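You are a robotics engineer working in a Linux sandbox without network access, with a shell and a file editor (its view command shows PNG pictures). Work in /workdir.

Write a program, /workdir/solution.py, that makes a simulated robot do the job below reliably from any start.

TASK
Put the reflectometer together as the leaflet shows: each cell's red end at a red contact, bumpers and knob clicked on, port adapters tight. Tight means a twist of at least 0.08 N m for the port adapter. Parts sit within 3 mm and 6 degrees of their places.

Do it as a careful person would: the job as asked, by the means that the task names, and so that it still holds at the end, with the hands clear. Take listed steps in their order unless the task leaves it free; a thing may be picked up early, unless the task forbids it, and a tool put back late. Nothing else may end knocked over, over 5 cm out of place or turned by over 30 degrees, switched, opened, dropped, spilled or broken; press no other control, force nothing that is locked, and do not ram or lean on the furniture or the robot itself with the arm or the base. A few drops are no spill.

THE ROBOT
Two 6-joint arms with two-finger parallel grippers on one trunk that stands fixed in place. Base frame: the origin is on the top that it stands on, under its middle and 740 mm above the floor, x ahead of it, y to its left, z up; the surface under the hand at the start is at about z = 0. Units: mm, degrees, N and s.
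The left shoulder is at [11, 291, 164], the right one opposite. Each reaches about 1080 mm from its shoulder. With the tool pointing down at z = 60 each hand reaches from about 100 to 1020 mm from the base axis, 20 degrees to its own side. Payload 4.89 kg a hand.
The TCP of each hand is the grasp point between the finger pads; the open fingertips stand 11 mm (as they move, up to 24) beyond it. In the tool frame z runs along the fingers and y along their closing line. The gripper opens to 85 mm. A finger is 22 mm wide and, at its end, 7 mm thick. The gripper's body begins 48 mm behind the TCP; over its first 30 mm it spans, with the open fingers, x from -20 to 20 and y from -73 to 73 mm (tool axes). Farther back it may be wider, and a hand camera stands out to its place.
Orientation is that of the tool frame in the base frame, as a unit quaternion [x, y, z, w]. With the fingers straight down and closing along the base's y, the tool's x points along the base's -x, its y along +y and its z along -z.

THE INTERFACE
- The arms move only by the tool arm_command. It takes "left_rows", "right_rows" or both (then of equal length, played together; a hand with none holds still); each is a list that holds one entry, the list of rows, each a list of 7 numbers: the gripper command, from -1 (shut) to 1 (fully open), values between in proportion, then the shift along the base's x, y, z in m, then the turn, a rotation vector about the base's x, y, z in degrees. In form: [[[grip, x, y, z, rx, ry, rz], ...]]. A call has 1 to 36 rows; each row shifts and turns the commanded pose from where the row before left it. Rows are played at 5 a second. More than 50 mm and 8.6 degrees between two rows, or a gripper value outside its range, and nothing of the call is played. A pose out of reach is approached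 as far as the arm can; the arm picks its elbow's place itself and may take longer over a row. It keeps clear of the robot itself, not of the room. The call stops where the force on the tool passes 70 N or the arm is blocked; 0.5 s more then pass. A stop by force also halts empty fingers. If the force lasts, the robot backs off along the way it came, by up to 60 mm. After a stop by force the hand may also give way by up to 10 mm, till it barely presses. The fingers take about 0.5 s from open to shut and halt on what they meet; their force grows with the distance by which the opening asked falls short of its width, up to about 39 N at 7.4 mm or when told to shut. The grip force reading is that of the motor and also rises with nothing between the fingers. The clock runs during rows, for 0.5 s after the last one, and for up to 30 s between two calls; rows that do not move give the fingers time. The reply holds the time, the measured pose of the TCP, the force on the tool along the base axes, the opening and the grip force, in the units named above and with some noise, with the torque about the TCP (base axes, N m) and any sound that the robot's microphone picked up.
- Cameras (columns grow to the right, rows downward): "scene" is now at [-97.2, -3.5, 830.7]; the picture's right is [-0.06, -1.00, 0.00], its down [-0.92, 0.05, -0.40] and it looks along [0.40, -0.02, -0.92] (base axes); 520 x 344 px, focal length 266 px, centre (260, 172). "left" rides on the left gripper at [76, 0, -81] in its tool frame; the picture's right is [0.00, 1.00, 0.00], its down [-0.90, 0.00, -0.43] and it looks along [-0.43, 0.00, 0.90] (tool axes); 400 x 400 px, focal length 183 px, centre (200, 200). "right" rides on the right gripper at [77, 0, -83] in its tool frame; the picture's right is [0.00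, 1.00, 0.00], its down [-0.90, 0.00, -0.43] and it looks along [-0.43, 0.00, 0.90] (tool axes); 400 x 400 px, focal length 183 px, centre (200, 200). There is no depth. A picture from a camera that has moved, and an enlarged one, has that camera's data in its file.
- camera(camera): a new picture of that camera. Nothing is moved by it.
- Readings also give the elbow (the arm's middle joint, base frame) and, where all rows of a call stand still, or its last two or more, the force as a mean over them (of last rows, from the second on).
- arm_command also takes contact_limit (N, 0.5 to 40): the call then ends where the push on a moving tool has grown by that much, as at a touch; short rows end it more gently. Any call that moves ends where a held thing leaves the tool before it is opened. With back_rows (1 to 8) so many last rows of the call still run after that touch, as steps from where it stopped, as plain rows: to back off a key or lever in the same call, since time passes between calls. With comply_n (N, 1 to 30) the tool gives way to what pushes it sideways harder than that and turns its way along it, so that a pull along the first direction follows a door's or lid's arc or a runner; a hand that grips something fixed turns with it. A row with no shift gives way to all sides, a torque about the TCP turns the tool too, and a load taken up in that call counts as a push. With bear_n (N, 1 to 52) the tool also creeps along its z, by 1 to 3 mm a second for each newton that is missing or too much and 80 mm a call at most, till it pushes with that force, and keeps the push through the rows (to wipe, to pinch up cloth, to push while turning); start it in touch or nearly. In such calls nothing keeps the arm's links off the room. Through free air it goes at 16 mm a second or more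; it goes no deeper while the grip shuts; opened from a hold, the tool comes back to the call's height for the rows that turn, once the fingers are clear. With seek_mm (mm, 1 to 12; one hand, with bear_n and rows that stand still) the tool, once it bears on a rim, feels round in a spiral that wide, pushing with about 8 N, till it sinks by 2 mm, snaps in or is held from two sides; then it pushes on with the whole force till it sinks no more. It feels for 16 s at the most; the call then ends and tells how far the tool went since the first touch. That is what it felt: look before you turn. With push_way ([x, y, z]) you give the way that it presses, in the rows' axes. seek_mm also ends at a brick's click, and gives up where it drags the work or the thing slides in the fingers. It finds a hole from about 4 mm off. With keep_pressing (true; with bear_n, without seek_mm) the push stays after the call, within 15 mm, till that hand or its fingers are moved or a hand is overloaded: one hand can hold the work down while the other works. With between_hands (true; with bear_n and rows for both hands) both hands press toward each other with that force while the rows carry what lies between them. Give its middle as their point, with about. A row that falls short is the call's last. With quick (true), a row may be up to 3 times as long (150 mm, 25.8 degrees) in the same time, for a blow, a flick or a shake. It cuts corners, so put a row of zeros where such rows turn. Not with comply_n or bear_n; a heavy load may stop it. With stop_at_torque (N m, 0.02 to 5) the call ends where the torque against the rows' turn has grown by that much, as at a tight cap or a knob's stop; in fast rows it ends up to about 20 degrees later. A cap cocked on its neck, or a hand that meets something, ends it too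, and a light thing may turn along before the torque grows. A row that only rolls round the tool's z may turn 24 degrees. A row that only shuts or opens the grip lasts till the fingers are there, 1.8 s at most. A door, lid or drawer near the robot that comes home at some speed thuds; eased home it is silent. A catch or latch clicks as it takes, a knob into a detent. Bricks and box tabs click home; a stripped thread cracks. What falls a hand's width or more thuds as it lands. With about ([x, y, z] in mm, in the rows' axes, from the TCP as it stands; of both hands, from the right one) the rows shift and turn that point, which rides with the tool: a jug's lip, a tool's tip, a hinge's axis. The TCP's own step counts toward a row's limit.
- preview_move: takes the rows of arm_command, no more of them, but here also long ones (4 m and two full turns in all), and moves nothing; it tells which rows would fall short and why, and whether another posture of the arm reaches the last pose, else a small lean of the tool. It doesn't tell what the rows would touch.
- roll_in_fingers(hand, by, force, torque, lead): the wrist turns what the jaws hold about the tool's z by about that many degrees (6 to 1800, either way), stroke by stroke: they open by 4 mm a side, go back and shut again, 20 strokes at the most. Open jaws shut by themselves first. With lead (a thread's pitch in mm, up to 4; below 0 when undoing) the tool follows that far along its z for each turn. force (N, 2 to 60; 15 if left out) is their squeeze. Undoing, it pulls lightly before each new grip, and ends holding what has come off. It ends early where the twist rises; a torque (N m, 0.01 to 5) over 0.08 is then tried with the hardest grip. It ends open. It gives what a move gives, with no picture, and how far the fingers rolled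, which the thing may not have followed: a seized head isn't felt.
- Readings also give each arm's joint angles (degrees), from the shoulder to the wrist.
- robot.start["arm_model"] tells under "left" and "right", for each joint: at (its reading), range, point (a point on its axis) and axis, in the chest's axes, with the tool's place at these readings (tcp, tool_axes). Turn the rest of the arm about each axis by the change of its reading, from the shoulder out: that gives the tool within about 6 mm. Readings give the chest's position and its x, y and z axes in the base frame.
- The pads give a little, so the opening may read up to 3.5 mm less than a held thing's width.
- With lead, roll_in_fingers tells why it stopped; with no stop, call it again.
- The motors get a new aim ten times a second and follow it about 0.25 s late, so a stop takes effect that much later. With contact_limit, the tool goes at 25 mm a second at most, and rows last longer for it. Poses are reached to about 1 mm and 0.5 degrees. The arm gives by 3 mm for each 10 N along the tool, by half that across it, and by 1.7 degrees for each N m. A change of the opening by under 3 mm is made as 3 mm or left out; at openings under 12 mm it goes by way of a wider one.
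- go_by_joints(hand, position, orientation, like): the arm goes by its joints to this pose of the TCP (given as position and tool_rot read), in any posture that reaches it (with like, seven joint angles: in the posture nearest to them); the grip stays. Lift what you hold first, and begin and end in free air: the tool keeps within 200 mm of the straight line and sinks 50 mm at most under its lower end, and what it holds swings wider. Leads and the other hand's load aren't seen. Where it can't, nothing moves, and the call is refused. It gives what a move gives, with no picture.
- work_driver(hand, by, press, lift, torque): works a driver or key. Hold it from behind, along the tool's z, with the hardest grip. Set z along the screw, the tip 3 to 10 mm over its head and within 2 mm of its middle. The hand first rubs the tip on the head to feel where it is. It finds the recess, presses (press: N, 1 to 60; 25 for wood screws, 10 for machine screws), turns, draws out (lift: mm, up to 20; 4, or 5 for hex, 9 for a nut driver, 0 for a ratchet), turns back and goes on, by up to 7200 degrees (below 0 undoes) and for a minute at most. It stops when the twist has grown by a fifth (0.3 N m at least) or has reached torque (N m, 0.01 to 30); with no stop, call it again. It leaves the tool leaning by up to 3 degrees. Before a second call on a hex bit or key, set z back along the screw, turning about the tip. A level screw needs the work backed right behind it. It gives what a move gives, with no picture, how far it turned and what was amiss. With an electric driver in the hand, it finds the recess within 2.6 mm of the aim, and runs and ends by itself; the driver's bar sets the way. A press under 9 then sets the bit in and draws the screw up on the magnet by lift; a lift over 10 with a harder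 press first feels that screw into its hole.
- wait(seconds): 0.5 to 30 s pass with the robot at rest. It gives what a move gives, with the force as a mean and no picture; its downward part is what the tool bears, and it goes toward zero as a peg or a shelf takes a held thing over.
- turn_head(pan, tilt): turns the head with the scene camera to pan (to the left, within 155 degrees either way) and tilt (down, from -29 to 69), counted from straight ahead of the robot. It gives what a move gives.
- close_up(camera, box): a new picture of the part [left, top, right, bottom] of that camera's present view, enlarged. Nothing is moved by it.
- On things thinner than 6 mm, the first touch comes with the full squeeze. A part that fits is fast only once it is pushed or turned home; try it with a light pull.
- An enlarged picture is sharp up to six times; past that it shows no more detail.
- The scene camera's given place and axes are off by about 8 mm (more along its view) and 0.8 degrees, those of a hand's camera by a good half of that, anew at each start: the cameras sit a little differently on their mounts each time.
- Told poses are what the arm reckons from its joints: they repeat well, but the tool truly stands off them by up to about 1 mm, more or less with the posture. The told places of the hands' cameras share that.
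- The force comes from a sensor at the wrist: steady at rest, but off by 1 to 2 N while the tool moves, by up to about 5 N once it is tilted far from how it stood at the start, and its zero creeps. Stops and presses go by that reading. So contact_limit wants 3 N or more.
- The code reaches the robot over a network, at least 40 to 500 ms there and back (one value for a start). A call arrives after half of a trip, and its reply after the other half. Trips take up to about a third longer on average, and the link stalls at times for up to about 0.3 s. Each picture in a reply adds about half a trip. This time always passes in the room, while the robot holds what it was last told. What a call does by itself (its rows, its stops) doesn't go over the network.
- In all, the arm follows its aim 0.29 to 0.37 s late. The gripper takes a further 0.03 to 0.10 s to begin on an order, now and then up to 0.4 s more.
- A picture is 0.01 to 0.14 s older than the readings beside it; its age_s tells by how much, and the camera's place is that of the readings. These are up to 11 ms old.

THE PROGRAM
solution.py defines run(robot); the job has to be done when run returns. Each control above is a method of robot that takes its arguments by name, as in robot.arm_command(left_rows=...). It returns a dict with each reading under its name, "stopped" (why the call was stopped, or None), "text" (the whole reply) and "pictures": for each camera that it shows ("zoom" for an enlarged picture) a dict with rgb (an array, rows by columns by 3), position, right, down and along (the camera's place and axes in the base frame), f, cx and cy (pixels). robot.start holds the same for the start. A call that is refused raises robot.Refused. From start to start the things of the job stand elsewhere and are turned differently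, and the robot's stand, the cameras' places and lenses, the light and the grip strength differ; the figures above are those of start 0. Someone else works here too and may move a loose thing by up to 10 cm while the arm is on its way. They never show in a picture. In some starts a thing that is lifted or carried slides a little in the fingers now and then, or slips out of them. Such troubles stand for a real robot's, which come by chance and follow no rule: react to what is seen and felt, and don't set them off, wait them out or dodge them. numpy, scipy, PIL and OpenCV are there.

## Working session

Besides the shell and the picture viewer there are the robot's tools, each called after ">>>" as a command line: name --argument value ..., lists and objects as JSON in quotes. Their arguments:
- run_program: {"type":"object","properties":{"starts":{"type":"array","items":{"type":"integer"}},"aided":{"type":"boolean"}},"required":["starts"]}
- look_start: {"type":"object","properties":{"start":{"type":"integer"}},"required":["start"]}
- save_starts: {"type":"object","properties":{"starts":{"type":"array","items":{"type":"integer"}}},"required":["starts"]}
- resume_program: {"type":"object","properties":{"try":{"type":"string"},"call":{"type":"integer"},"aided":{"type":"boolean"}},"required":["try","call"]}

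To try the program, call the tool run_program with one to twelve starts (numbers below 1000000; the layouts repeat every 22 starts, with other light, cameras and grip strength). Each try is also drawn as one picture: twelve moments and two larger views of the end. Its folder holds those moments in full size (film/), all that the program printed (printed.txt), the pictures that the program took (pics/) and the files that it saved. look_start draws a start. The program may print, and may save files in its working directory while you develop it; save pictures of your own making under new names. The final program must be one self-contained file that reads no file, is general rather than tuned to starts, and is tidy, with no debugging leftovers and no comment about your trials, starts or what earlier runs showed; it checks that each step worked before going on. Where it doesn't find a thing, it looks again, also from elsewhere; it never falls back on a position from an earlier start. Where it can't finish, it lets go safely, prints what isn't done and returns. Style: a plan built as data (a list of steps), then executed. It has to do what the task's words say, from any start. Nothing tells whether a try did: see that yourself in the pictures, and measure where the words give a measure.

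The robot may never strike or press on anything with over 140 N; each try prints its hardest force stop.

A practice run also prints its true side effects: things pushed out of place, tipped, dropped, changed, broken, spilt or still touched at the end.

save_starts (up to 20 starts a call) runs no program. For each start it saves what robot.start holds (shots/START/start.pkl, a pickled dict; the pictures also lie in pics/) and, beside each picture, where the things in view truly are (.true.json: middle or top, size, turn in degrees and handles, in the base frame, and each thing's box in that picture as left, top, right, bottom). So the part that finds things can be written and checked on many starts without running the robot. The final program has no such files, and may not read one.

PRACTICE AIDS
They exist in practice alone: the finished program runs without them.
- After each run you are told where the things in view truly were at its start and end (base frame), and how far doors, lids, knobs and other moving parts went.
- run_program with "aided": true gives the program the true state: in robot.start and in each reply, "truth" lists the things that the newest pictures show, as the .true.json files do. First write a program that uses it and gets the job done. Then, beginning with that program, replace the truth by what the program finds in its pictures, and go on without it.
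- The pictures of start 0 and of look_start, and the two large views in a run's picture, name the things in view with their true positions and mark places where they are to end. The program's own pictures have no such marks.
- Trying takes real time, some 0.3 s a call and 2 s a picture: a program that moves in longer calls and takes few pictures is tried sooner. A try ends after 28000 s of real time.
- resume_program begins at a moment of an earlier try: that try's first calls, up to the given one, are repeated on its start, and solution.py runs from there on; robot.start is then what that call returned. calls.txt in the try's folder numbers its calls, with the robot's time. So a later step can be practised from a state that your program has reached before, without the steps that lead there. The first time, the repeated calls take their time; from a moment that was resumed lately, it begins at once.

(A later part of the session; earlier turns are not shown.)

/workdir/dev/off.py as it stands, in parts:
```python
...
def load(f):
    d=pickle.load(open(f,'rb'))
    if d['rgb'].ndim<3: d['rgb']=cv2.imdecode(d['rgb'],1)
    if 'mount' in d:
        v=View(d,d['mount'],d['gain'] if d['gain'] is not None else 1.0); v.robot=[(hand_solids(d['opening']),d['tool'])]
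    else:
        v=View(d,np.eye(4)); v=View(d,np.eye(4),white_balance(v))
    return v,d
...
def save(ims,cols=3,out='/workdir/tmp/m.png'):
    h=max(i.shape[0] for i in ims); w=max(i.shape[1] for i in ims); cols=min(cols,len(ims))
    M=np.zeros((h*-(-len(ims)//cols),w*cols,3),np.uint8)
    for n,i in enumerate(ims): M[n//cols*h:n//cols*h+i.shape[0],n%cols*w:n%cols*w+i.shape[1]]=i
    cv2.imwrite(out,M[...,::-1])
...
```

>>> run_program --starts '[2,4,7,9,14,15,19,20]'

```text
start 2: the program ran to its end; ended at 560 s after 234 calls; force stops 0; side effects: none; picture: runs/029_start2/film.png
truly, at the start (base frame, mm): back shell middle [263.0, 20.0, 22.0], turned -80.0 degrees; banded cell middle [284.0, -128.0, 9.0], turned -93.0 degrees; banded cell middle [175.0, -140.0, 9.0], turned 136.0 degrees; banded cell middle [299.0, -331.0, 9.0], turned 151.0 degrees; laser module middle [474.0, -372.0, 9.0], turned 102.0 degrees; detector module middle [328.0, -439.0, 9.0], turned 158.0 degrees; keypad board middle [503.0, 325.0, 29.0], turned -145.0 degrees; display module middle [370.0, -183.0, 6.0], turned 93.0 degrees; green key cap middle [394.0, -301.0, 10.0], turned 94.0 degrees; yellow key cap middle [453.0, -145.0, 10.0], turned 46.0 degrees; blue key cap middle [318.0, -490.0, 10.0], turned 54.0 degrees; red key cap middle [463.0, -305.0, 10.0], turned -137.0 degrees; front shell middle [221.0, 282.0, 14.0], turned 1.0 degrees; jog knob middle [449.0, -255.0, 7.0], turned 106.0 degrees; port adapter middle [454.0, -193.0, 10.0], turned -93.0 degrees; port adapter middle [357.0, -352.0, 10.0], turned -116.0 degrees
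truly, at the end (base frame, mm): back shell middle [261.0, 18.0, 22.0], turned -80.0 degrees; banded cell middle [250.0, 84.0, 12.0], turned -80.0 degrees; banded cell middle [255.0, 52.0, 12.0], turned 100.0 degrees; banded cell middle [261.0, 20.0, 12.0], turned -80.0 degrees; laser module middle [180.0, 11.0, 22.0], turned 100.0 degrees; detector module middle [328.0, -439.0, 9.0], turned 158.0 degrees; keypad board middle [503.0, 325.0, 29.0], turned -145.0 degrees; display module middle [370.0, -183.0, 6.0], turned 93.0 degrees; yellow key cap middle [453.0, -145.0, 10.0], turned 46.0 degrees; front shell middle [221.0, 282.0, 14.0], turned 1.0 degrees; corner bumper middle [395.0, 140.0, 8.0], turned -92.0 degrees; corner bumper middle [396.0, 51.0, 8.0], turned -102.0 degrees; corner bumper middle [473.0, 6.0, 8.0], turned -91.0 degrees; corner bumper middle [406.0, -54.0, 8.0], turned -17.0 degrees
Trying again: the cell slipped out of the fingers.
Trying again: dropped on purpose.
Trying again: the fingers met something on their way down to the laser module.
Trying again: the fingers met something on their way down to the laser module.
Trying again: the laser module has moved.
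Trying again: the fingers met something on their way down to the laser module.
Trying again: the fingers met something on their way down to the laser module.
Trying again: the fingers shut to 66.0 mm on the laser module.
Trying again: the fingers shut to 65.6 mm on the laser module.
Trying again: the fingers shut to 65.6 mm on the laser module.
Not fitted: laser module, detector module, keypad board, red key cap, blue key cap, yellow key cap, green key cap, display module, front shell, corner bumper, corner bumper, corner bumper, corner bumper, port adapter, port adapter, jog knob

start 4: the program ran to its end; ended at 1151 s after 502 calls; force stops 0; side effects: none; picture: runs/029_start4/film.png
truly, at the start (base frame, mm): back shell middle [214.0, 96.0, 22.0], turned 178.0 degrees; banded cell middle [200.0, -37.0, 15.0], turned -56.0 degrees; banded cell middle [222.0, -69.0, 15.0], turned -56.0 degrees; banded cell middle [141.0, -179.0, 9.0], turned 29.0 degrees; laser module middle [159.0, -263.0, 9.0], turned -79.0 degrees; detector module middle [373.0, -211.0, 9.0], turned -59.0 degrees; keypad board middle [502.0, 394.0, 29.0], turned 90.0 degrees; display module middle [344.0, -50.0, 6.0], turned -93.0 degrees; green key cap middle [551.0, -268.0, 10.0], turned 32.0 degrees; yellow key cap middle [317.0, -284.0, 10.0], turned 178.0 degrees; blue key cap middle [380.0, 161.0, 10.0], turned -65.0 degrees; red key cap middle [537.0, -201.0, 10.0], turned 146.0 degrees; front shell middle [265.0, 360.0, 14.0], turned 4.0 degrees; jog knob middle [366.0, -129.0, 7.0], turned 114.0 degrees; port adapter middle [280.0, -177.0, 10.0], turned -120.0 degrees; port adapter middle [480.0, -283.0, 10.0], turned -144.0 degrees
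truly, at the end (base frame, mm): back shell middle [214.0, 96.0, 22.0], turned 178.0 degrees; keypad board middle [215.0, 95.0, 38.0], turned 178.0 degrees; display module middle [344.0, -50.0, 6.0], turned -93.0 degrees; blue key cap middle [179.0, 128.0, 36.0], turned -48.0 degrees; front shell middle [265.0, 360.0, 14.0], turned 4.0 degrees; port adapter middle [280.0, -177.0, 10.0], turned -120.0 degrees; corner bumper middle [385.0, 220.0, 8.0], turned 127.0 degrees; corner bumper middle [449.0, 182.0, 8.0], turned 42.0 degrees; corner bumper middle [384.0, 64.0, 8.0], turned 175.0 degrees; corner bumper middle [432.0, 20.0, 8.0], turned -74.0 degrees
Trying again: dropped on purpose.
Trying again: the cell slipped out of the fingers.
Trying again: dropped on purpose.
Trying again: dropped on purpose.
Trying again: dropped on purpose.
Trying again: no green key cap was found.
Trying again: gave up.
Trying again: gave up.
Trying again: gave up.
Trying again: gave up.
Trying again: gave up.
Trying again: gave up.
Trying again: gave up.
Not fitted: green key cap, display module, front shell, corner bumper, corner bumper, corner bumper, corner bumper, port adapter, port adapter, jog knob

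start 7: the program ran to its end; ended at 1674 s after 713 calls; force stops 0; side effects: none; picture: runs/029_start7/film.png
truly, at the start (base frame, mm): back shell middle [309.0, 26.0, 22.0], turned -92.0 degrees; banded cell middle [59.0, -123.0, 9.0], turned -171.0 degrees; banded cell middle [319.0, -180.0, 15.0], turned -91.0 degrees; banded cell middle [98.0, -216.0, 9.0], turned 97.0 degrees; laser module middle [447.0, -400.0, 9.0], turned 164.0 degrees; detector module middle [238.0, -301.0, 9.0], turned -33.0 degrees; keypad board middle [528.0, 319.0, 29.0], turned 37.0 degrees; display module middle [123.0, 18.0, 6.0], turned -35.0 degrees; green key cap middle [535.0, -315.0, 10.0], turned 105.0 degrees; blue key cap middle [460.0, -118.0, 10.0], turned 117.0 degrees; front shell middle [195.0, 300.0, 14.0], turned 87.0 degrees; jog knob middle [504.0, -384.0, 7.0], turned 89.0 degrees; port adapter middle [406.0, -112.0, 10.0], turned 180.0 degrees; port adapter middle [458.0, -234.0, 10.0], turned -46.0 degrees; corner bumper middle [325.0, 191.0, 8.0], turned -89.0 degrees; corner bumper middle [415.0, 88.0, 8.0], turned -100.0 degrees
truly, at the end (base frame, mm): back shell middle [309.0, 27.0, 22.0], turned -92.0 degrees; keypad board middle [309.0, 27.0, 37.0], turned -92.0 degrees; display module middle [307.0, 59.0, 31.0], turned -92.0 degrees; blue key cap middle [275.0, -8.0, 35.0], turned -156.0 degrees; front shell middle [309.0, 27.0, 41.0], turned -91.0 degrees; port adapter middle [351.0, 82.0, 60.0], turned 178.0 degrees; corner bumper middle [368.0, 123.0, 41.0], turned -18.0 degrees; corner bumper middle [362.0, -73.0, 41.0], turned -117.0 degrees; corner bumper middle [256.0, 126.0, 41.0], turned -117.0 degrees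; corner bumper middle [250.0, -69.0, 41.0], turned -65.0 degrees
Trying again: dropped on purpose.
Trying again: dropped on purpose.
Trying again: dropped on purpose.
Trying again: dropped on purpose.
Trying again: the fingers met something on their way down to the port adapter.
The reflectometer is together.

start 9: the program ran to its end; ended at 1028 s after 333 calls; force stops 0; side effects: none; picture: runs/029_start9/film.png
truly, at the start (base frame, mm): back shell middle [244.0, -89.0, 22.0], turned -176.0 degrees; banded cell middle [243.0, -271.0, 15.0], turned -83.0 degrees; banded cell middle [350.0, -303.0, 9.0], turned 116.0 degrees; laser module middle [337.0, -379.0, 9.0], turned 12.0 degrees; detector module middle [334.0, -460.0, 9.0], turned -113.0 degrees; keypad board middle [483.0, 226.0, 26.0], turned -30.0 degrees; display module middle [505.0, -420.0, 6.0], turned -100.0 degrees; green key cap middle [323.0, -248.0, 10.0], turned -18.0 degrees; yellow key cap middle [488.0, -512.0, 10.0], turned 28.0 degrees; front shell middle [233.0, 236.0, 14.0], turned 129.0 degrees; jog knob middle [397.0, -431.0, 7.0], turned -144.0 degrees; port adapter middle [473.0, -231.0, 10.0], turned -4.0 degrees; port adapter middle [469.0, -291.0, 10.0], turned 30.0 degrees; corner bumper middle [442.0, 77.0, 8.0], turned -40.0 degrees; corner bumper middle [342.0, 46.0, 8.0], turned 28.0 degrees; corner bumper middle [412.0, -189.0, 8.0], turned -88.0 degrees
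truly, at the end (base frame, mm): back shell middle [245.0, -90.0, 22.0], turned -176.0 degrees; banded cell middle [311.0, -86.0, 12.0], turned -176.0 degrees; banded cell middle [280.0, -87.0, 12.0], turned 4.0 degrees; banded cell middle [248.0, -91.0, 12.0], turned -176.0 degrees; laser module middle [307.0, -19.0, 28.0], turned 4.0 degrees; detector module middle [334.0, -460.0, 9.0], turned -113.0 degrees; keypad board middle [483.0, 226.0, 26.0], turned -30.0 degrees; display module middle [505.0, -420.0, 6.0], turned -100.0 degrees; red key cap middle [269.0, -216.0, 10.0], turned 6.0 degrees; front shell middle [233.0, 236.0, 14.0], turned 129.0 degrees; jog knob middle [397.0, -431.0, 7.0], turned -144.0 degrees; port adapter middle [473.0, -231.0, 10.0], turned -4.0 degrees; corner bumper middle [442.0, 77.0, 8.0], turned -40.0 degrees; corner bumper middle [342.0, 46.0, 8.0], turned 28.0 degrees; corner bumper middle [412.0, -189.0, 8.0], turned -88.0 degrees; corner bumper middle [420.0, -121.0, 8.0], turned 130.0 degrees
Trying again: the fingers shut to 0.0 mm on the cell.
Trying again: the cell does not lie as it seemed to.
Trying again: dropped on purpose.
Trying again: dropped on purpose.
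Trying again: the laser module does not lie as it seemed to.
Trying again: the laser module does not lie as it seemed to.
Trying again: the laser module has moved.
Trying again: no hand can get at the laser module.
Trying again: the laser module does not lie as it seemed to.
Trying again: the laser module has moved.
Trying again: the laser module has moved.
Trying again: the laser module has moved.
Not fitted: laser module, detector module, keypad board, red key cap, blue key cap, yellow key cap, green key cap, display module, front shell, corner bumper, corner bumper, corner bumper, corner bumper, port adapter, port adapter, jog knob

start 14: the program ran to its end; ended at 1842 s after 790 calls; force stops 0; side effects: none; picture: runs/029_start14/film.png
truly, at the start (base frame, mm): back shell middle [294.0, 141.0, 22.0], turned -100.0 degrees; banded cell middle [274.0, -55.0, 15.0], turned -99.0 degrees; banded cell middle [268.0, -93.0, 15.0], turned -99.0 degrees; banded cell middle [262.0, -130.0, 15.0], turned -99.0 degrees; laser module middle [467.0, -226.0, 9.0], turned 99.0 degrees; detector module middle [164.0, -39.0, 9.0], turned -111.0 degrees; keypad board middle [470.0, 442.0, 26.0], turned 73.0 degrees; display module middle [136.0, -276.0, 6.0], turned -38.0 degrees; blue key cap middle [472.0, 74.0, 10.0], turned 83.0 degrees; red key cap middle [415.0, -41.0, 10.0], turned 168.0 degrees; front shell middle [249.0, 344.0, 14.0], turned 0.0 degrees; jog knob middle [371.0, -241.0, 7.0], turned -37.0 degrees; port adapter middle [410.0, 43.0, 10.0], turned 167.0 degrees; port adapter middle [556.0, -184.0, 10.0], turned -153.0 degrees; corner bumper middle [458.0, 278.0, 8.0], turned 2.0 degrees; corner bumper middle [425.0,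 170.0, 8.0], turned -73.0 degrees
truly, at the end (base frame, mm): back shell middle [294.0, 141.0, 22.0], turned -100.0 degrees; keypad board middle [295.0, 141.0, 37.0], turned -100.0 degrees; display module middle [296.0, 173.0, 31.0], turned 80.0 degrees; blue key cap middle [256.0, 112.0, 35.0], turned 13.0 degrees; front shell middle [294.0, 141.0, 41.0], turned -100.0 degrees; jog knob middle [313.0, 87.0, 48.0], turned 5.0 degrees; port adapter middle [343.0, 190.0, 60.0], turned -169.0 degrees; corner bumper middle [222.0, 55.0, 41.0], turned 176.0 degrees; corner bumper middle [332.0, 35.0, 41.0], turned -98.0 degrees; corner bumper middle [256.0, 248.0, 41.0], turned -150.0 degrees; corner bumper middle [366.0, 228.0, 41.0], turned -108.0 degrees
Trying again: dropped on purpose.
Trying again: dropped on purpose.
Trying again: the detector module does not lie as it seemed to.
Trying again: dropped on purpose.
Trying again: dropped on purpose.
Trying again: dropped on purpose.
Trying again: dropped on purpose.
Trying again: dropped on purpose.
Trying again: the port adapter does not lie as it seemed to.
The reflectometer is together.

start 15: the program ran to its end; ended at 1769 s after 818 calls; force stops 0; side effects: none; picture: runs/029_start15/film.png
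truly, at the start (base frame, mm): back shell middle [246.0, 10.0, 22.0], turned -174.0 degrees; banded cell middle [116.0, -116.0, 9.0], turned -112.0 degrees; banded cell middle [351.0, -144.0, 9.0], turned -32.0 degrees; banded cell middle [345.0, -234.0, 9.0], turned 26.0 degrees; laser module middle [302.0, -324.0, 9.0], turned -144.0 degrees; detector module middle [409.0, -180.0, 9.0], turned 165.0 degrees; keypad board middle [505.0, 350.0, 27.0], turned 29.0 degrees; display module middle [580.0, -309.0, 6.0], turned -136.0 degrees; green key cap middle [267.0, -409.0, 10.0], turned 171.0 degrees; yellow key cap middle [454.0, -62.0, 10.0], turned -160.0 degrees; blue key cap middle [452.0, -120.0, 10.0], turned -155.0 degrees; red key cap middle [342.0, -466.0, 10.0], turned -93.0 degrees; front shell middle [136.0, 235.0, 14.0], turned 132.0 degrees; jog knob middle [412.0, -364.0, 7.0], turned 28.0 degrees; port adapter middle [495.0, -269.0, 10.0], turned -140.0 degrees; port adapter middle [455.0, -266.0, 10.0], turned -85.0 degrees
truly, at the end (base frame, mm): back shell middle [246.0, 10.0, 22.0], turned -174.0 degrees; banded cell middle [280.0, 14.0, 12.0], turned -174.0 degrees; detector module middle [175.0, 3.0, 12.0], turned -174.0 degrees; keypad board middle [246.0, 10.0, 37.0], turned -174.0 degrees; display module middle [322.0, -61.0, 25.0], turned 180.0 degrees; yellow key cap middle [182.0, 9.0, 35.0], turned -107.0 degrees; blue key cap middle [207.0, 39.0, 35.0], turned 37.0 degrees; front shell middle [136.0, 235.0, 14.0], turned 132.0 degrees; corner bumper middle [361.0, 142.0, 8.0], turned 65.0 degrees; corner bumper middle [391.0, 53.0, 8.0], turned -3.0 degrees; corner bumper middle [404.0, -56.0, 8.0], turned -90.0 degrees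; corner bumper middle [446.0, -15.0, 8.0], turned 7.0 degrees
Trying again: dropped on purpose.
Trying again: the cell slipped out of the fingers.
Trying again: dropped on purpose.
Trying again: dropped on purpose.
Trying again: the fingers shut to 0.0 mm on the blue key cap.
Trying again: the blue key cap does not lie as it seemed to.
Trying again: dropped on purpose.
Trying again: dropped on purpose.
Trying again: dropped on purpose.
Trying again: no hand can get at the green key cap.
Trying again: no hand can get at the green key cap.
Trying again: the green key cap does not lie as it seemed to.
Trying again: the fingers met something on their way down to the green key cap.
Trying again: the display module slipped out of the fingers.
Trying again: the display module slipped out of the fingers.
Trying again: no hand can get at the display module.
Trying again: no hand can get at the display module.
Trying again: the display module does not lie as it seemed to.
Trying again: no display module was found.
Trying again: gave up.
Trying again: gave up.
Trying again: gave up.
Not fitted: display module, front shell, corner bumper, corner bumper, corner bumper, corner bumper, port adapter, port adapter, jog knob

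start 19: the program ran to its end; ended at 1119 s after 493 calls; force stops 0; side effects: none; picture: runs/029_start19/film.png
truly, at the start (base frame, mm): back shell middle [233.0, 18.0, 22.0], turned 169.0 degrees; banded cell middle [255.0, -258.0, 15.0], turned -90.0 degrees; banded cell middle [172.0, -230.0, 9.0], turned 1.0 degrees; banded cell middle [255.0, -334.0, 15.0], turned -90.0 degrees; laser module middle [322.0, -425.0, 9.0], turned -102.0 degrees; detector module middle [284.0, -122.0, 9.0], turned 29.0 degrees; keypad board middle [451.0, 262.0, 25.0], turned 29.0 degrees; display module middle [368.0, -317.0, 6.0], turned 118.0 degrees; green key cap middle [553.0, -470.0, 10.0], turned -141.0 degrees; yellow key cap middle [451.0, -471.0, 10.0], turned -34.0 degrees; blue key cap middle [511.0, -401.0, 10.0], turned -114.0 degrees; red key cap middle [397.0, -402.0, 10.0], turned 78.0 degrees; front shell middle [161.0, 248.0, 14.0], turned 86.0 degrees; jog knob middle [482.0, -563.0, 7.0], turned 161.0 degrees; port adapter middle [380.0, -159.0, 10.0], turned -134.0 degrees; port adapter middle [460.0, -254.0, 10.0], turned 105.0 degrees
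truly, at the end (base frame, mm): back shell middle [233.0, 17.0, 22.0], turned 169.0 degrees; keypad board middle [233.0, 16.0, 37.0], turned 169.0 degrees; display module middle [223.0, 84.0, 25.0], turned 169.0 degrees; front shell middle [161.0, 248.0, 14.0], turned 86.0 degrees; jog knob middle [482.0, -563.0, 7.0], turned 161.0 degrees; port adapter middle [380.0, -159.0, 10.0], turned -134.0 degrees; corner bumper middle [435.0, 19.0, 8.0], turned 15.0 degrees; corner bumper middle [410.0, -35.0, 8.0], turned -99.0 degrees; corner bumper middle [334.0, -194.0, 8.0], turned -107.0 degrees; corner bumper middle [424.0, -180.0, 8.0], turned 17.0 degrees
Trying again: dropped on purpose.
Trying again: dropped on purpose.
Trying again: dropped on purpose.
Trying again: dropped on purpose.
Trying again: no hand can get at the display module.
Trying again: no hand can get at the display module.
Trying again: the display module does not lie as it seemed to.
Trying again: no display module was found.
Trying again: gave up.
Trying again: gave up.
Trying again: gave up.
Trying again: gave up.
Not fitted: display module, front shell, corner bumper, corner bumper, corner bumper, corner bumper, port adapter, port adapter, jog knob

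start 20: the program ran to its end; ended at 410 s after 169 calls; force stops 0; side effects: none; picture: runs/029_start20/film.png
truly, at the start (base frame, mm): back shell middle [231.0, 13.0, 22.0], turned -5.0 degrees; banded cell middle [207.0, -112.0, 9.0], turned 73.0 degrees; banded cell middle [265.0, -233.0, 15.0], turned 175.0 degrees; banded cell middle [124.0, -130.0, 9.0], turned 8.0 degrees; laser module middle [532.0, -305.0, 9.0], turned 111.0 degrees; detector module middle [501.0, -421.0, 9.0], turned 146.0 degrees; keypad board middle [411.0, 337.0, 29.0], turned 81.0 degrees; display module middle [435.0, -143.0, 6.0], turned 174.0 degrees; blue key cap middle [439.0, -78.0, 10.0], turned 164.0 degrees; red key cap middle [220.0, -377.0, 10.0], turned 15.0 degrees; front shell middle [227.0, 282.0, 14.0], turned -104.0 degrees; jog knob middle [356.0, -345.0, 7.0], turned 173.0 degrees; port adapter middle [452.0, -230.0, 10.0], turned 67.0 degrees; port adapter middle [381.0, -206.0, 10.0], turned 118.0 degrees; corner bumper middle [387.0, 76.0, 8.0], turned 126.0 degrees; corner bumper middle [419.0, 130.0, 8.0], turned 67.0 degrees
truly, at the end (base frame, mm): back shell middle [230.0, 13.0, 22.0], turned -5.0 degrees; banded cell middle [165.0, 19.0, 12.0], turned -5.0 degrees; banded cell middle [214.0, 27.0, 19.0], turned -8.0 degrees; banded cell middle [196.0, 16.0, 12.0], turned 175.0 degrees; laser module middle [532.0, -305.0, 9.0], turned 111.0 degrees; detector module middle [501.0, -421.0, 9.0], turned 146.0 degrees; keypad board middle [411.0, 337.0, 29.0], turned 81.0 degrees; display module middle [435.0, -143.0, 6.0], turned 174.0 degrees; yellow key cap middle [189.0, -209.0, 10.0], turned -106.0 degrees; blue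 key cap middle [439.0, -78.0, 10.0], turned 164.0 degrees; red key cap middle [220.0, -377.0, 10.0], turned 15.0 degrees; front shell middle [227.0, 282.0, 14.0], turned -104.0 degrees; jog knob middle [356.0, -345.0, 7.0], turned 173.0 degrees; corner bumper middle [387.0, 76.0, 8.0], turned 126.0 degrees; corner bumper middle [419.0, 130.0, 8.0], turned 67.0 degrees; corner bumper middle [399.0, -12.0, 8.0], turned -159.0 degrees
Trying again: dropped on purpose.
Trying again: the fingers met something on their way down to the cell.
Trying again: no hand can get at the cell.
Trying again: the cell does not lie as it seemed to.
Trying again: the fingers met something on their way down to the cell.
Trying again: the fingers met something on their way down to the cell.
Trying again: the fingers met something on their way down to the cell.
Trying again: the fingers met something on their way down to the cell.
Not fitted: cell, laser module, detector module, keypad board, red key cap, blue key cap, yellow key cap, green key cap, display module, front shell, corner bumper, corner bumper, corner bumper, corner bumper, port adapter, port adapter, jog knob
```

```bash
cd /workdir; for s in 2 9 20; do echo "## $s"; ./dl 029_start$s/ | tail -1 | sed 's/SETBACK the //g; s/on their way down to the [a-z ]*//g' | cut -c1-2200; done; cat fx
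```

```text
## 2
## 9
## 20
#!/bin/bash
# fx cols scale run:start:pic ...
c=$1; s=$2; shift 2; fs=""; rm -f /workdir/tmp/m.png
for a in "$@"; do IFS=: read r n p <<< "$a"; fs="$fs /workdir/runs/${r}_start$n/fit/$p.jpg"; done
python3 /workdir/mont.py /workdir/tmp/m.png $c $s $fsTraceback (most recent call last):
  File "<stdin>", line 2, in <module>
IndexError: list index out of range
Traceback (most recent call last):
  File "<stdin>", line 2, in <module>
IndexError: list index out of range
Traceback (most recent call last):
  File "<stdin>", line 2, in <module>
IndexError: list index out of range
```

```bash
cd /workdir && sed -i "s#f=glob.glob('/workdir/runs/%s\*/log.txt'%sys.argv\[1\])\[0\]#f=sorted(glob.glob('/workdir/runs/%s*/log.txt'%sys.argv[1]),key=len)[0]#" dl; for s in 2 9 20; do echo "## $s"; ./dl 029_start$s | tail -1 | sed 's/SETBACK the //g; s/on their way down to the [a-z ]*//g' | cut -c1-2000; done
```

```text
## 2
DROPPED laser module <4.1 -47.1 0.0 y90.0 t0.0> | spots 5 |  none, best fallen? 3 <241.43 98.98 0.00 y99.85 t0.00> 0.51 1.00 0.56 flat | examined 2 <271.4 -10.9 2.9 y10.3 t4.2> m0.90 @0137 | sighted <269.2 -13.9 2.9 y10.3 t4.2> 0.80 @0142 | pick  right grip(0,0,y-90,w60) lie 2 False 11.43 | again <268.5 -14.4 2.3 y9.9 t2.1> 0.38 @0145 | fingers met something | sighted <267.0 -13.5 0.0 y11.0 t0.0> 0.98 @0153 | pick  left grip(0,0,y-90,w60) lie 2 False 36.15 | again <266.4 -11.8 0.5 y10.9 t6.1> 0.36 @0156 | fingers met something | sighted <265.1 -12.0 0.5 y10.5 t6.1> 0.96 @0161 | pick  left grip(0,0,y-90,w60) lie 2 False 64.09 | again <265.1 -12.5 0.0 y10.6 t4.2> 0.27 @0164 | laser module has moved | sighted <267.7 -10.9 0.5 y11.3 t6.1> 0.71 @0171 | pick  right grip(0,0,y-90,w60) lie 2 False 33.90 | again <267.9 -11.2 -0.6 y11.0 t5.5> 0.54 @0174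 | fingers met something | sighted <269.5 -11.2 -0.6 y9.8 t5.5> 0.84 @0179 | pick  left grip(0,0,y-90,w60) lie 2 False 41.06 | sighted <265.0 -12.3 -0.6 y10.6 t5.5> 0.94 @0185 | pick  left grip(0,0,y0,w26.2) lie 2 False 100.40 | again <265.4 -13.2 -2.1 y10.8 t3.2> 0.89 @0188 | fingers met something | sighted <266.8 -12.7 0.0 y10.8 t0.0> 0.96 @0193 | pick  left grip(0,0,y-90,w60) lie 2 False 36.87 | again <267.5 -14.1 -2.3 y10.8 t4.8> 0.41 @0197 | fingers shut to 66.0 mm on the laser module | sighted <266.7 -15.3 -2.3 y9.9 t4.8> 0.69 @0208 | pick  right grip(0,0,y-90,w60) lie 2 False 37.76 | again <266.3 -14.5 -0.8 y9.8 t0.6> 0.56 @0211 | fingers shut to 65.6 mm on the laser module | sighted <266.5 -15.4 0.0 y9.7 t0.0> 0.77 @0218 | pick  right grip(0,0,y-90,w60) lie 2 False 63.48 | again <266.8 -15.4 -2.1 y9.6 t0.5> 0.56 @0221 | fingers shut to 65.6 mm on the laser module
## 9
DROPPED laser module <-65.5 -47.3 0.0 y-90.0 t0.0> | spots 4 |  none, best fallen? 3 <232.38 -90.78 64.62 y3.91 t1.76> 0.61 0.59 0.60 |  none, best fallen? 0 <275.92 -94.94 0.02 y94.11 t0.03> 0.35 0.84 0.41 flat |  none, best fallen? 0 <325.59 -85.70 0.00 y94.14 t0.00> 0.42 0.62 0.47 flat |  none, best fallen? 1 <339.48 24.01 -0.00 y-100.12 t0.00> 0.11 1.00 0.27 flat | sighted <411.0 177.0 0.0 y153.4 t0.0> 0.25 @0212 | laser module does not lie as it seemed to | spots 9 |  none, best fallen? 0 <530.61 177.89 0.01 y56.43 t0.02> 0.44 0.57 0.11 flat |  none, best fallen? 3 <507.98 255.12 -0.01 y58.18 t0.01> 0.33 1.00 0.39 flat |  none, best fallen? 0 <326.81 35.61 -0.00 y43.64 t0.00> 0.11 1.00 0.27 flat | sighted <410.9 177.0 0.0 y153.3 t0.0> 0.25 @0244 | laser module does not lie as it seemed to | spots 8 |  none, best fallen? 0 <528.52 174.86 -0.00 y56.08 t0.01> 0.21 0.61 0.14 flat |  none, best fallen?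 3 <506.48 255.63 -0.00 y-122.28 t0.02> 0.36 1.00 0.40 flat |  none, best fallen? 0 <423.70 257.26 -0.01 y58.67 t0.02> 0.42 0.43 0.44 flat |  none, best fallen? 2 <465.40 76.18 17.50 y-18.73 t39.91> 0.22 0.65 0.34 | spots 7 | examined 0 <307.7 -24.7 1.8 y95.4 t4.1> m0.65 @0284 | sighted <305.2 -24.7 1.8 y92.2 t4.1> 0.55 @0289 | pick  right grip(0,0,y90,w60) lie 0 True 40.26 | again <305.1 -25.0 1.3 y92.2 t4.3> 0.27 @0292 | laser module has moved | sighted <307.1 -25.8 1.8 y95.2 t4.1> 0.50 @0295 | SETBACK no hand can get at the laser module | laser module does not lie as it seemed to | spots 8 | examined 2 <215.2 -95.2 12.5 y95.0 t8.8> m0.67 @0301 | sighted <212.0 -94.7 12.4 y95.2 t8.8> 0.66 @0306 | pick  right grip(0,0,y-90,w60) lie 2 False 7.19 | again <211.7 -94.8 9.9 y95.1 t7.7> 0.16 @0309 | laser module has moved | sighted <210.1 -93.7 12.5 y94.1 t8.8> 0.60 @0315 | pick  left grip(0,0,y-90,w60) lie 2 False 6.76 | again <209.8 -94.0 9.6 y94.1 t7.4> 0.14 @0318 | laser module has moved | sighted <209.7 -94.4 12.4 y94.1 t8.8> 0.91 @0321 | pick  left grip(0,0,y-90,w60) 
## 20
DROPPED cell <-19.2 6.6 0.0 y90.0 t0.0> | spots 2 | examined cell 0 <214.3 29.8 10.1 y89.2 t14.1> m0.95 @0105 | sighted cell <214.3 30.5 11.9 y89.1 t15.3> 0.88 @0110 | pick cell right grip(7,0,y0,w18.4) lie 0 True 54.92 | again cell <214.4 30.1 9.7 y89.1 t13.7> 0.86 @0113 | fingers met something | SETBACK no hand can get at the cell | cell does not lie as it seemed to | spots 2 | examined cell 0 <214.3 30.0 9.9 y89.1 t13.8> m0.92 @0121 | sighted cell <214.3 30.1 11.3 y89.1 t14.8> 0.88 @0126 | pick cell right grip(7,0,y0,w18.4) lie 0 True 58.73 | again cell <214.2 29.7 9.5 y89.2 t13.3> 0.77 @0129 | fingers met something | sighted cell <214.6 29.5 10.8 y89.0 t14.4> 0.94 @0134 | pick cell right grip(7,0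,y0,w18.4) lie 0 True 62.14 | again cell <214.3 29.8 9.9 y89.0 t13.9> 0.83 @0137 | fingers met something | sighted cell <214.3 28.8 11.2 y89.1 t14.9> 0.88 @0145 | pick cell left grip(7,0,y0,w18.4) lie 0 True 56.97 | again cell <214.4 28.6 9.8 y89.1 t13.9> 0.92 @0148 | fingers met something | sighted cell <214.6 28.8 11.0 y89.1 t14.7> 0.87 @0154 | pick cell left grip(7,0,y0,w18.4) lie 0 True 62.17 | again cell <214.4 28.7 9.9 y89.2 t13.8> 0.85 @0158 | fingers met something 
```

```bash
cd /workdir && ./fx 4 0.8 029:2:0137 029:2:0137b 029:2:0188 029:2:0221 029:9:0284 029:9:0284b 029:20:0110 029:20:0113; ls runs/029_start2/fit | sed -n '20,30p' | tr '\n' ' '
```

```text
0098.jpg 0104.jpg 0105.jpg 0109.jpg 0112.jpg 0113.jpg 0116.jpg 0119.jpg 0137.jpg 0139.jpg 0142.jpg Traceback (most recent call last):
  File "/workdir/mont.py", line 12, in <module>
    mont(sys.argv[4:],sys.argv[1],int(sys.argv[2]),float(sys.argv[3]))
    ~~~~^^^^^^^^^^^^^^^^^^^^^^^^^^^^^^^^^^^^^^^^^^^^^^^^^^^^^^^^^^^^^^
  File "/workdir/mont.py", line 4, in mont
    ims=[Image.open(f).convert('RGB') for f in files]
         ~~~~~~~~~~^^^
    fp = builtins.open(filename, "rb")
FileNotFoundError: [Errno 2] No such file or directory: '/workdir/runs/029_start2/fit/0137b.jpg'
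```

```bash
cd /workdir && ./fx 4 0.8 029:2:0137 029:2:0139 029:2:0188 029:2:0221 029:9:0284 029:9:0286 029:20:0110 029:20:0113
```

```text
(no output)
```

View /workdir/tmp/m.png

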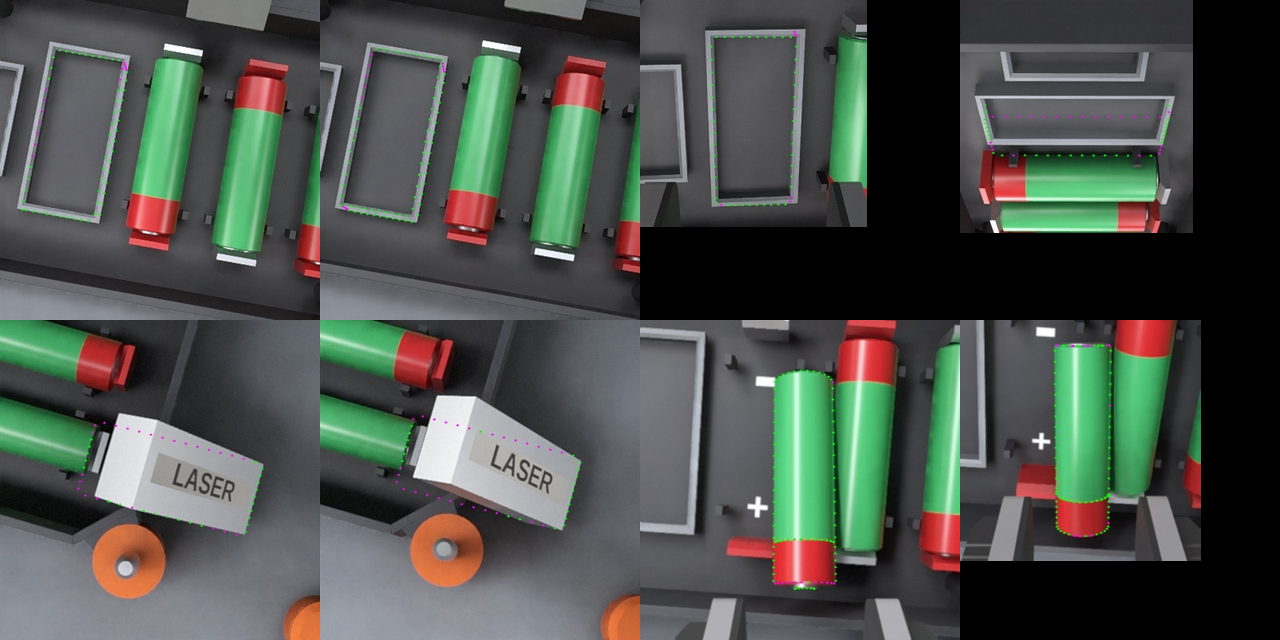

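```bash
cd /workdir && for s in 4 15 19; do echo "## $s"; ./dl 029_start$s | tail -1 | sed 's/SETBACK the //g; s/on their way down to the [a-z ]*//g; s/ none, best fallen?/no/g' | cut -c1-1300; done; for s in 4 15 19; do ls runs/029_start$s/rec | tail -1; done; grep -A8 'DROPPED green' runs/029_start4/log.txt | cut -c1-100
```

```text
## 4
DROPPED green key cap <83.3 4.7 0.0 y90.2 t0.0> | spots 6 | no 2 <153.71 126.52 20.41 y-0.16 t6.27> 0.39 0.25 0.16 | no 1 <209.29 116.89 25.40 y87.96 t13.69> 0.33 1.00 0.35 | no 1 <208.22 76.89 15.47 y87.43 t8.14> 0.47 0.84 0.48 | no 2 <200.04 54.01 11.85 y0.12 t5.96> 0.30 0.37 0.22 | spots 3 | no 2 <295.96 135.64 15.92 y-1.87 t28.42> 0.39 0.88 0.42 | no 2 <239.04 131.46 17.52 y-0.06 t20.31> 0.32 0.80 0.32 | no 2 <178.53 103.89 16.40 y-0.03 t3.08> 0.50 1.00 0.51 | spots 1 | spots 9 | no 2 <286.45 43.32 9.42 y0.13 t24.09> 0.33 0.73 0.35 | no 2 <259.35 51.26 13.21 y-0.00 t0.50> 0.30 1.00 0.25 | no 1 <258.00 50.16 20.28 y88.16 t4.93> 0.67 1.00 0.34 | no 1 <208.93 75.42 20.22 y87.40 t0.45> 0.64 1.00 0.65 | spots 12 | no 1 <185.65 51.70 23.85 y86.90 t3.48> 0.37 0.95 0.38 | no 1 <215.95 47.03 18.26 y86.52 t10.19> 0.39 0.61 0.18 | no 2 <296.29 133.65 28.96 y-4.31 t23.72> 0.36 1.00 0.34 | no 1 <152.44 102.07 20.88 y-149.05 t1.83> 0.42 0.84 0.16 | spots 0 | spots 0 | spots 1 | no 1 <208.91 116.59 19.16 y88.63 t1.93> 0.45 0.96 0.47 | spots 1 | no 2 <292.18 48.85 9.29 y-0.62 t24.32> 0.31 0.85 0.31 | spots 0 | NOT FOUND | SETBACK no green key cap was found | SETBACK gave up | SETBACK gave up | SETBACK gave up | SETBACK gave up | SETBACK gave up | SETBACK gave up | SETBACK gave up
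## 15
=== step 11 display module call 573 cpu 216.07 | sighted <579.5 -309.6 0.0 y44.0 t0.0> 0.84 @0576 | pick  right grip(0,0,y0,w56) lie 0 True 1.90 | again <579.6 -309.5 -0.4 y44.0 t0.0> 0.84 @0579 | display module slipped out of the fingers | spots 4 | examined 0 <579.1 -309.8 -0.0 y42.4 t0.1> m1.07 @0590 | sighted <579.4 -309.7 0.0 y42.5 t0.0> 0.85 @0594 | pick  right grip(0,0,y0,w56) lie 0 True 1.90 | again <579.4 -309.7 -0.2 y42.5 t0.0> 0.85 @0596 | display module slipped out of the fingers | spots 2 | no 0 <319.16 -53.51 24.40 y1.67 t40.54> 0.47 1.00 0.58 | no 0 <192.06 3.99 10.37 y5.67 t5.93> 0.42 0.35 0.25 | spots 3 | no 0 <210.57 -22.13 24.94 y6.35 t22.44> 0.45 0.59 0.20 | no 0 <257.86 26.10 22.57 y96.39 t19.76> 0.47 0.69 0.24 | no 0 <319.40 -51.90 27.24 y0.64 t41.75> 0.49 1.00 0.60 | spots 2 | no 0 <130.61 -396.79 0.00 y25.75 t0.00> 0.11 1.00 0.31 flat | spots 5 | no 0 <324.38 -55.63 -0.01 y-4.38 t0.01> 0.27 0.70 0.47 flat | examined 0 <31.3 14.0 -0.0 y0.0 t0.0> m0.63 @0670 | SETBACK no hand can get at the display module | SETBACK no hand can get at the display module | display module does not lie as it seemed to | spots 3 | no 0 <184.28 -37.47 -0.00 y109.26 t0.01> 0.06 0.48 0.20 flat | no 0 <-50.21 36.89 -0.00 y89.85 t0.04> 0.34 1.00 0.54 flat | spots 3 | no 0 <213.42 -20.
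## 19
DROPPED display module <41.7 -19.9 0.0 y0.6 t0.0> | spots 3 | examined 0 <50.6 -7.6 7.9 y90.0 t2.7> m0.65 @0364 | SETBACK no hand can get at the display module | SETBACK no hand can get at the display module | display module does not lie as it seemed to | spots 5 | no 0 <200.72 60.72 13.82 y78.25 t7.84> 0.26 0.77 0.32 | no 0 <37.67 1.91 0.00 y-0.02 t0.00> 0.21 1.00 0.41 flat | no 0 <47.15 6.74 21.32 y89.67 t14.91> 0.31 0.94 0.46 | no 0 <187.63 107.15 36.56 y-10.37 t2.72> 0.22 0.64 0.35 | spots 3 | no 0 <224.94 77.81 -0.01 y-9.95 t0.02> 0.31 0.57 0.47 flat | no 0 <181.51 20.69 0.01 y-11.40 t0.01> 0.26 0.29 0.17 flat | no 0 <271.49 15.59 27.02 y-9.77 t25.61> 0.39 0.50 0.33 | spots 1 | no 0 <243.93 -312.91 0.00 y89.93 t0.04> 0.27 0.99 0.32 flat | spots 1 | no 0 <63.32 -357.11 0.00 y69.90 t0.00> 0.08 1.00 0.28 flat | spots 3 | no 0 <52.98 -3.30 0.01 y90.16 t0.01> 0.24 1.00 0.44 flat | no 0 <9.62 -18.94 0.05 y89.58 t0.24> 0.35 0.97 0.55 flat | no 0 <183.40 48.22 13.27 y-10.55 t4.04> 0.31 0.51 0.27 | spots 1 | no 0 <159.55 215.21 22.49 y81.62 t38.84> 0.35 0.89 0.35 | spots 0 | spots 2 | no 0 <281.23 -1.27 19.91 y79.84 t16.92> 0.48 0.60 0.48 | no 0 <294.26 81.28 8.23 y80.62 t7.82> 0.32 0.75 0.47 | spots 0 | spots 0 | NOT FOUND | SETBACK no display module was found | SETBACK gave up | SE
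0502.pkl
0818.pkl
0493.pkl
DROPPED green key cap <83.34 4.79 0.00 y90.21 t0.00>
SETBACK dropped on purpose
    #362 preview every row is in reach
    #363 t826/885 r 8  [115.7, 130.0, 209.7] F [0.2, 0.0, -0.6] Tz 0.01 o 85.20 0.00  
spots [138.50 144.50 12.00] [198.00 125.00 12.00] [210.50 77.50 12.00] [191.00 53.00 12.00] [226.00 
    #365 preview every row is in reach
    #366 t831/890 r 8  [103.1, 203.3, 103.9] F [0.1, -0.1, 0.5] Tz 0.02 o 85.20 0.00  
    #368 t834/893 r 6  [138.3, 144.2, 103.5] F [-0.4, 0.3, 0.0] Tz 0.02 o 85.20 0.00  
  fallen? 0 <153.92 126.82 29.91 y0.15 t4.20> 0.47 0.67 0.07 
```

```bash
cd /workdir && cat > tmp/rv.py <<'E'
"""rv.py cols size run:start:n ... : shows recorded pictures"""
exec(open('/workdir/dev/off.py').read())
ims=[]
for a in sys.argv[3:]:
    r,s,n=a.split(':'); R=sorted(glob.glob('/workdir/runs/%s_start%s/rec/*.pkl'%(r,s))); f=next(x for x in R if int(x[-8:-4])>=int(n))
    v,d=load(f); k=float(sys.argv[2])/v.rgb.shape[1]; print(f[-8:-4],end=' ')
    ims.append(cv2.resize((255*(np.clip(v.rgb,0,255)/255)**.8).astype(np.uint8),None,fx=k,fy=k,interpolation=cv2.INTER_AREA))
save(ims,int(sys.argv[1]))
E
grep -A12 'display module slipped' runs/029_start15/log.txt | grep -o '^ *#[0-9]*' | tr -d ' \n'; grep -A12 'DROPPED display' runs/029_start19/log.txt | grep -o '^ *#[0-9]*\|spots.*' | tr -d '\n'; python3 tmp/rv.py 4 330 029:4:364 029:4:367 029:4:369 029:15:600 029:15:604 029:15:606 029:19:360 029:19:370
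```

```text
#585#586#588#589#602#603#605#606#608#610    #359    #360spots [21.00 -2.50 12.00] [51.35 8.73 12.00] [207.20 36.90 12.00]    #362    #3630364 0367 0369 0604 0604 0607 0361 0371 
```

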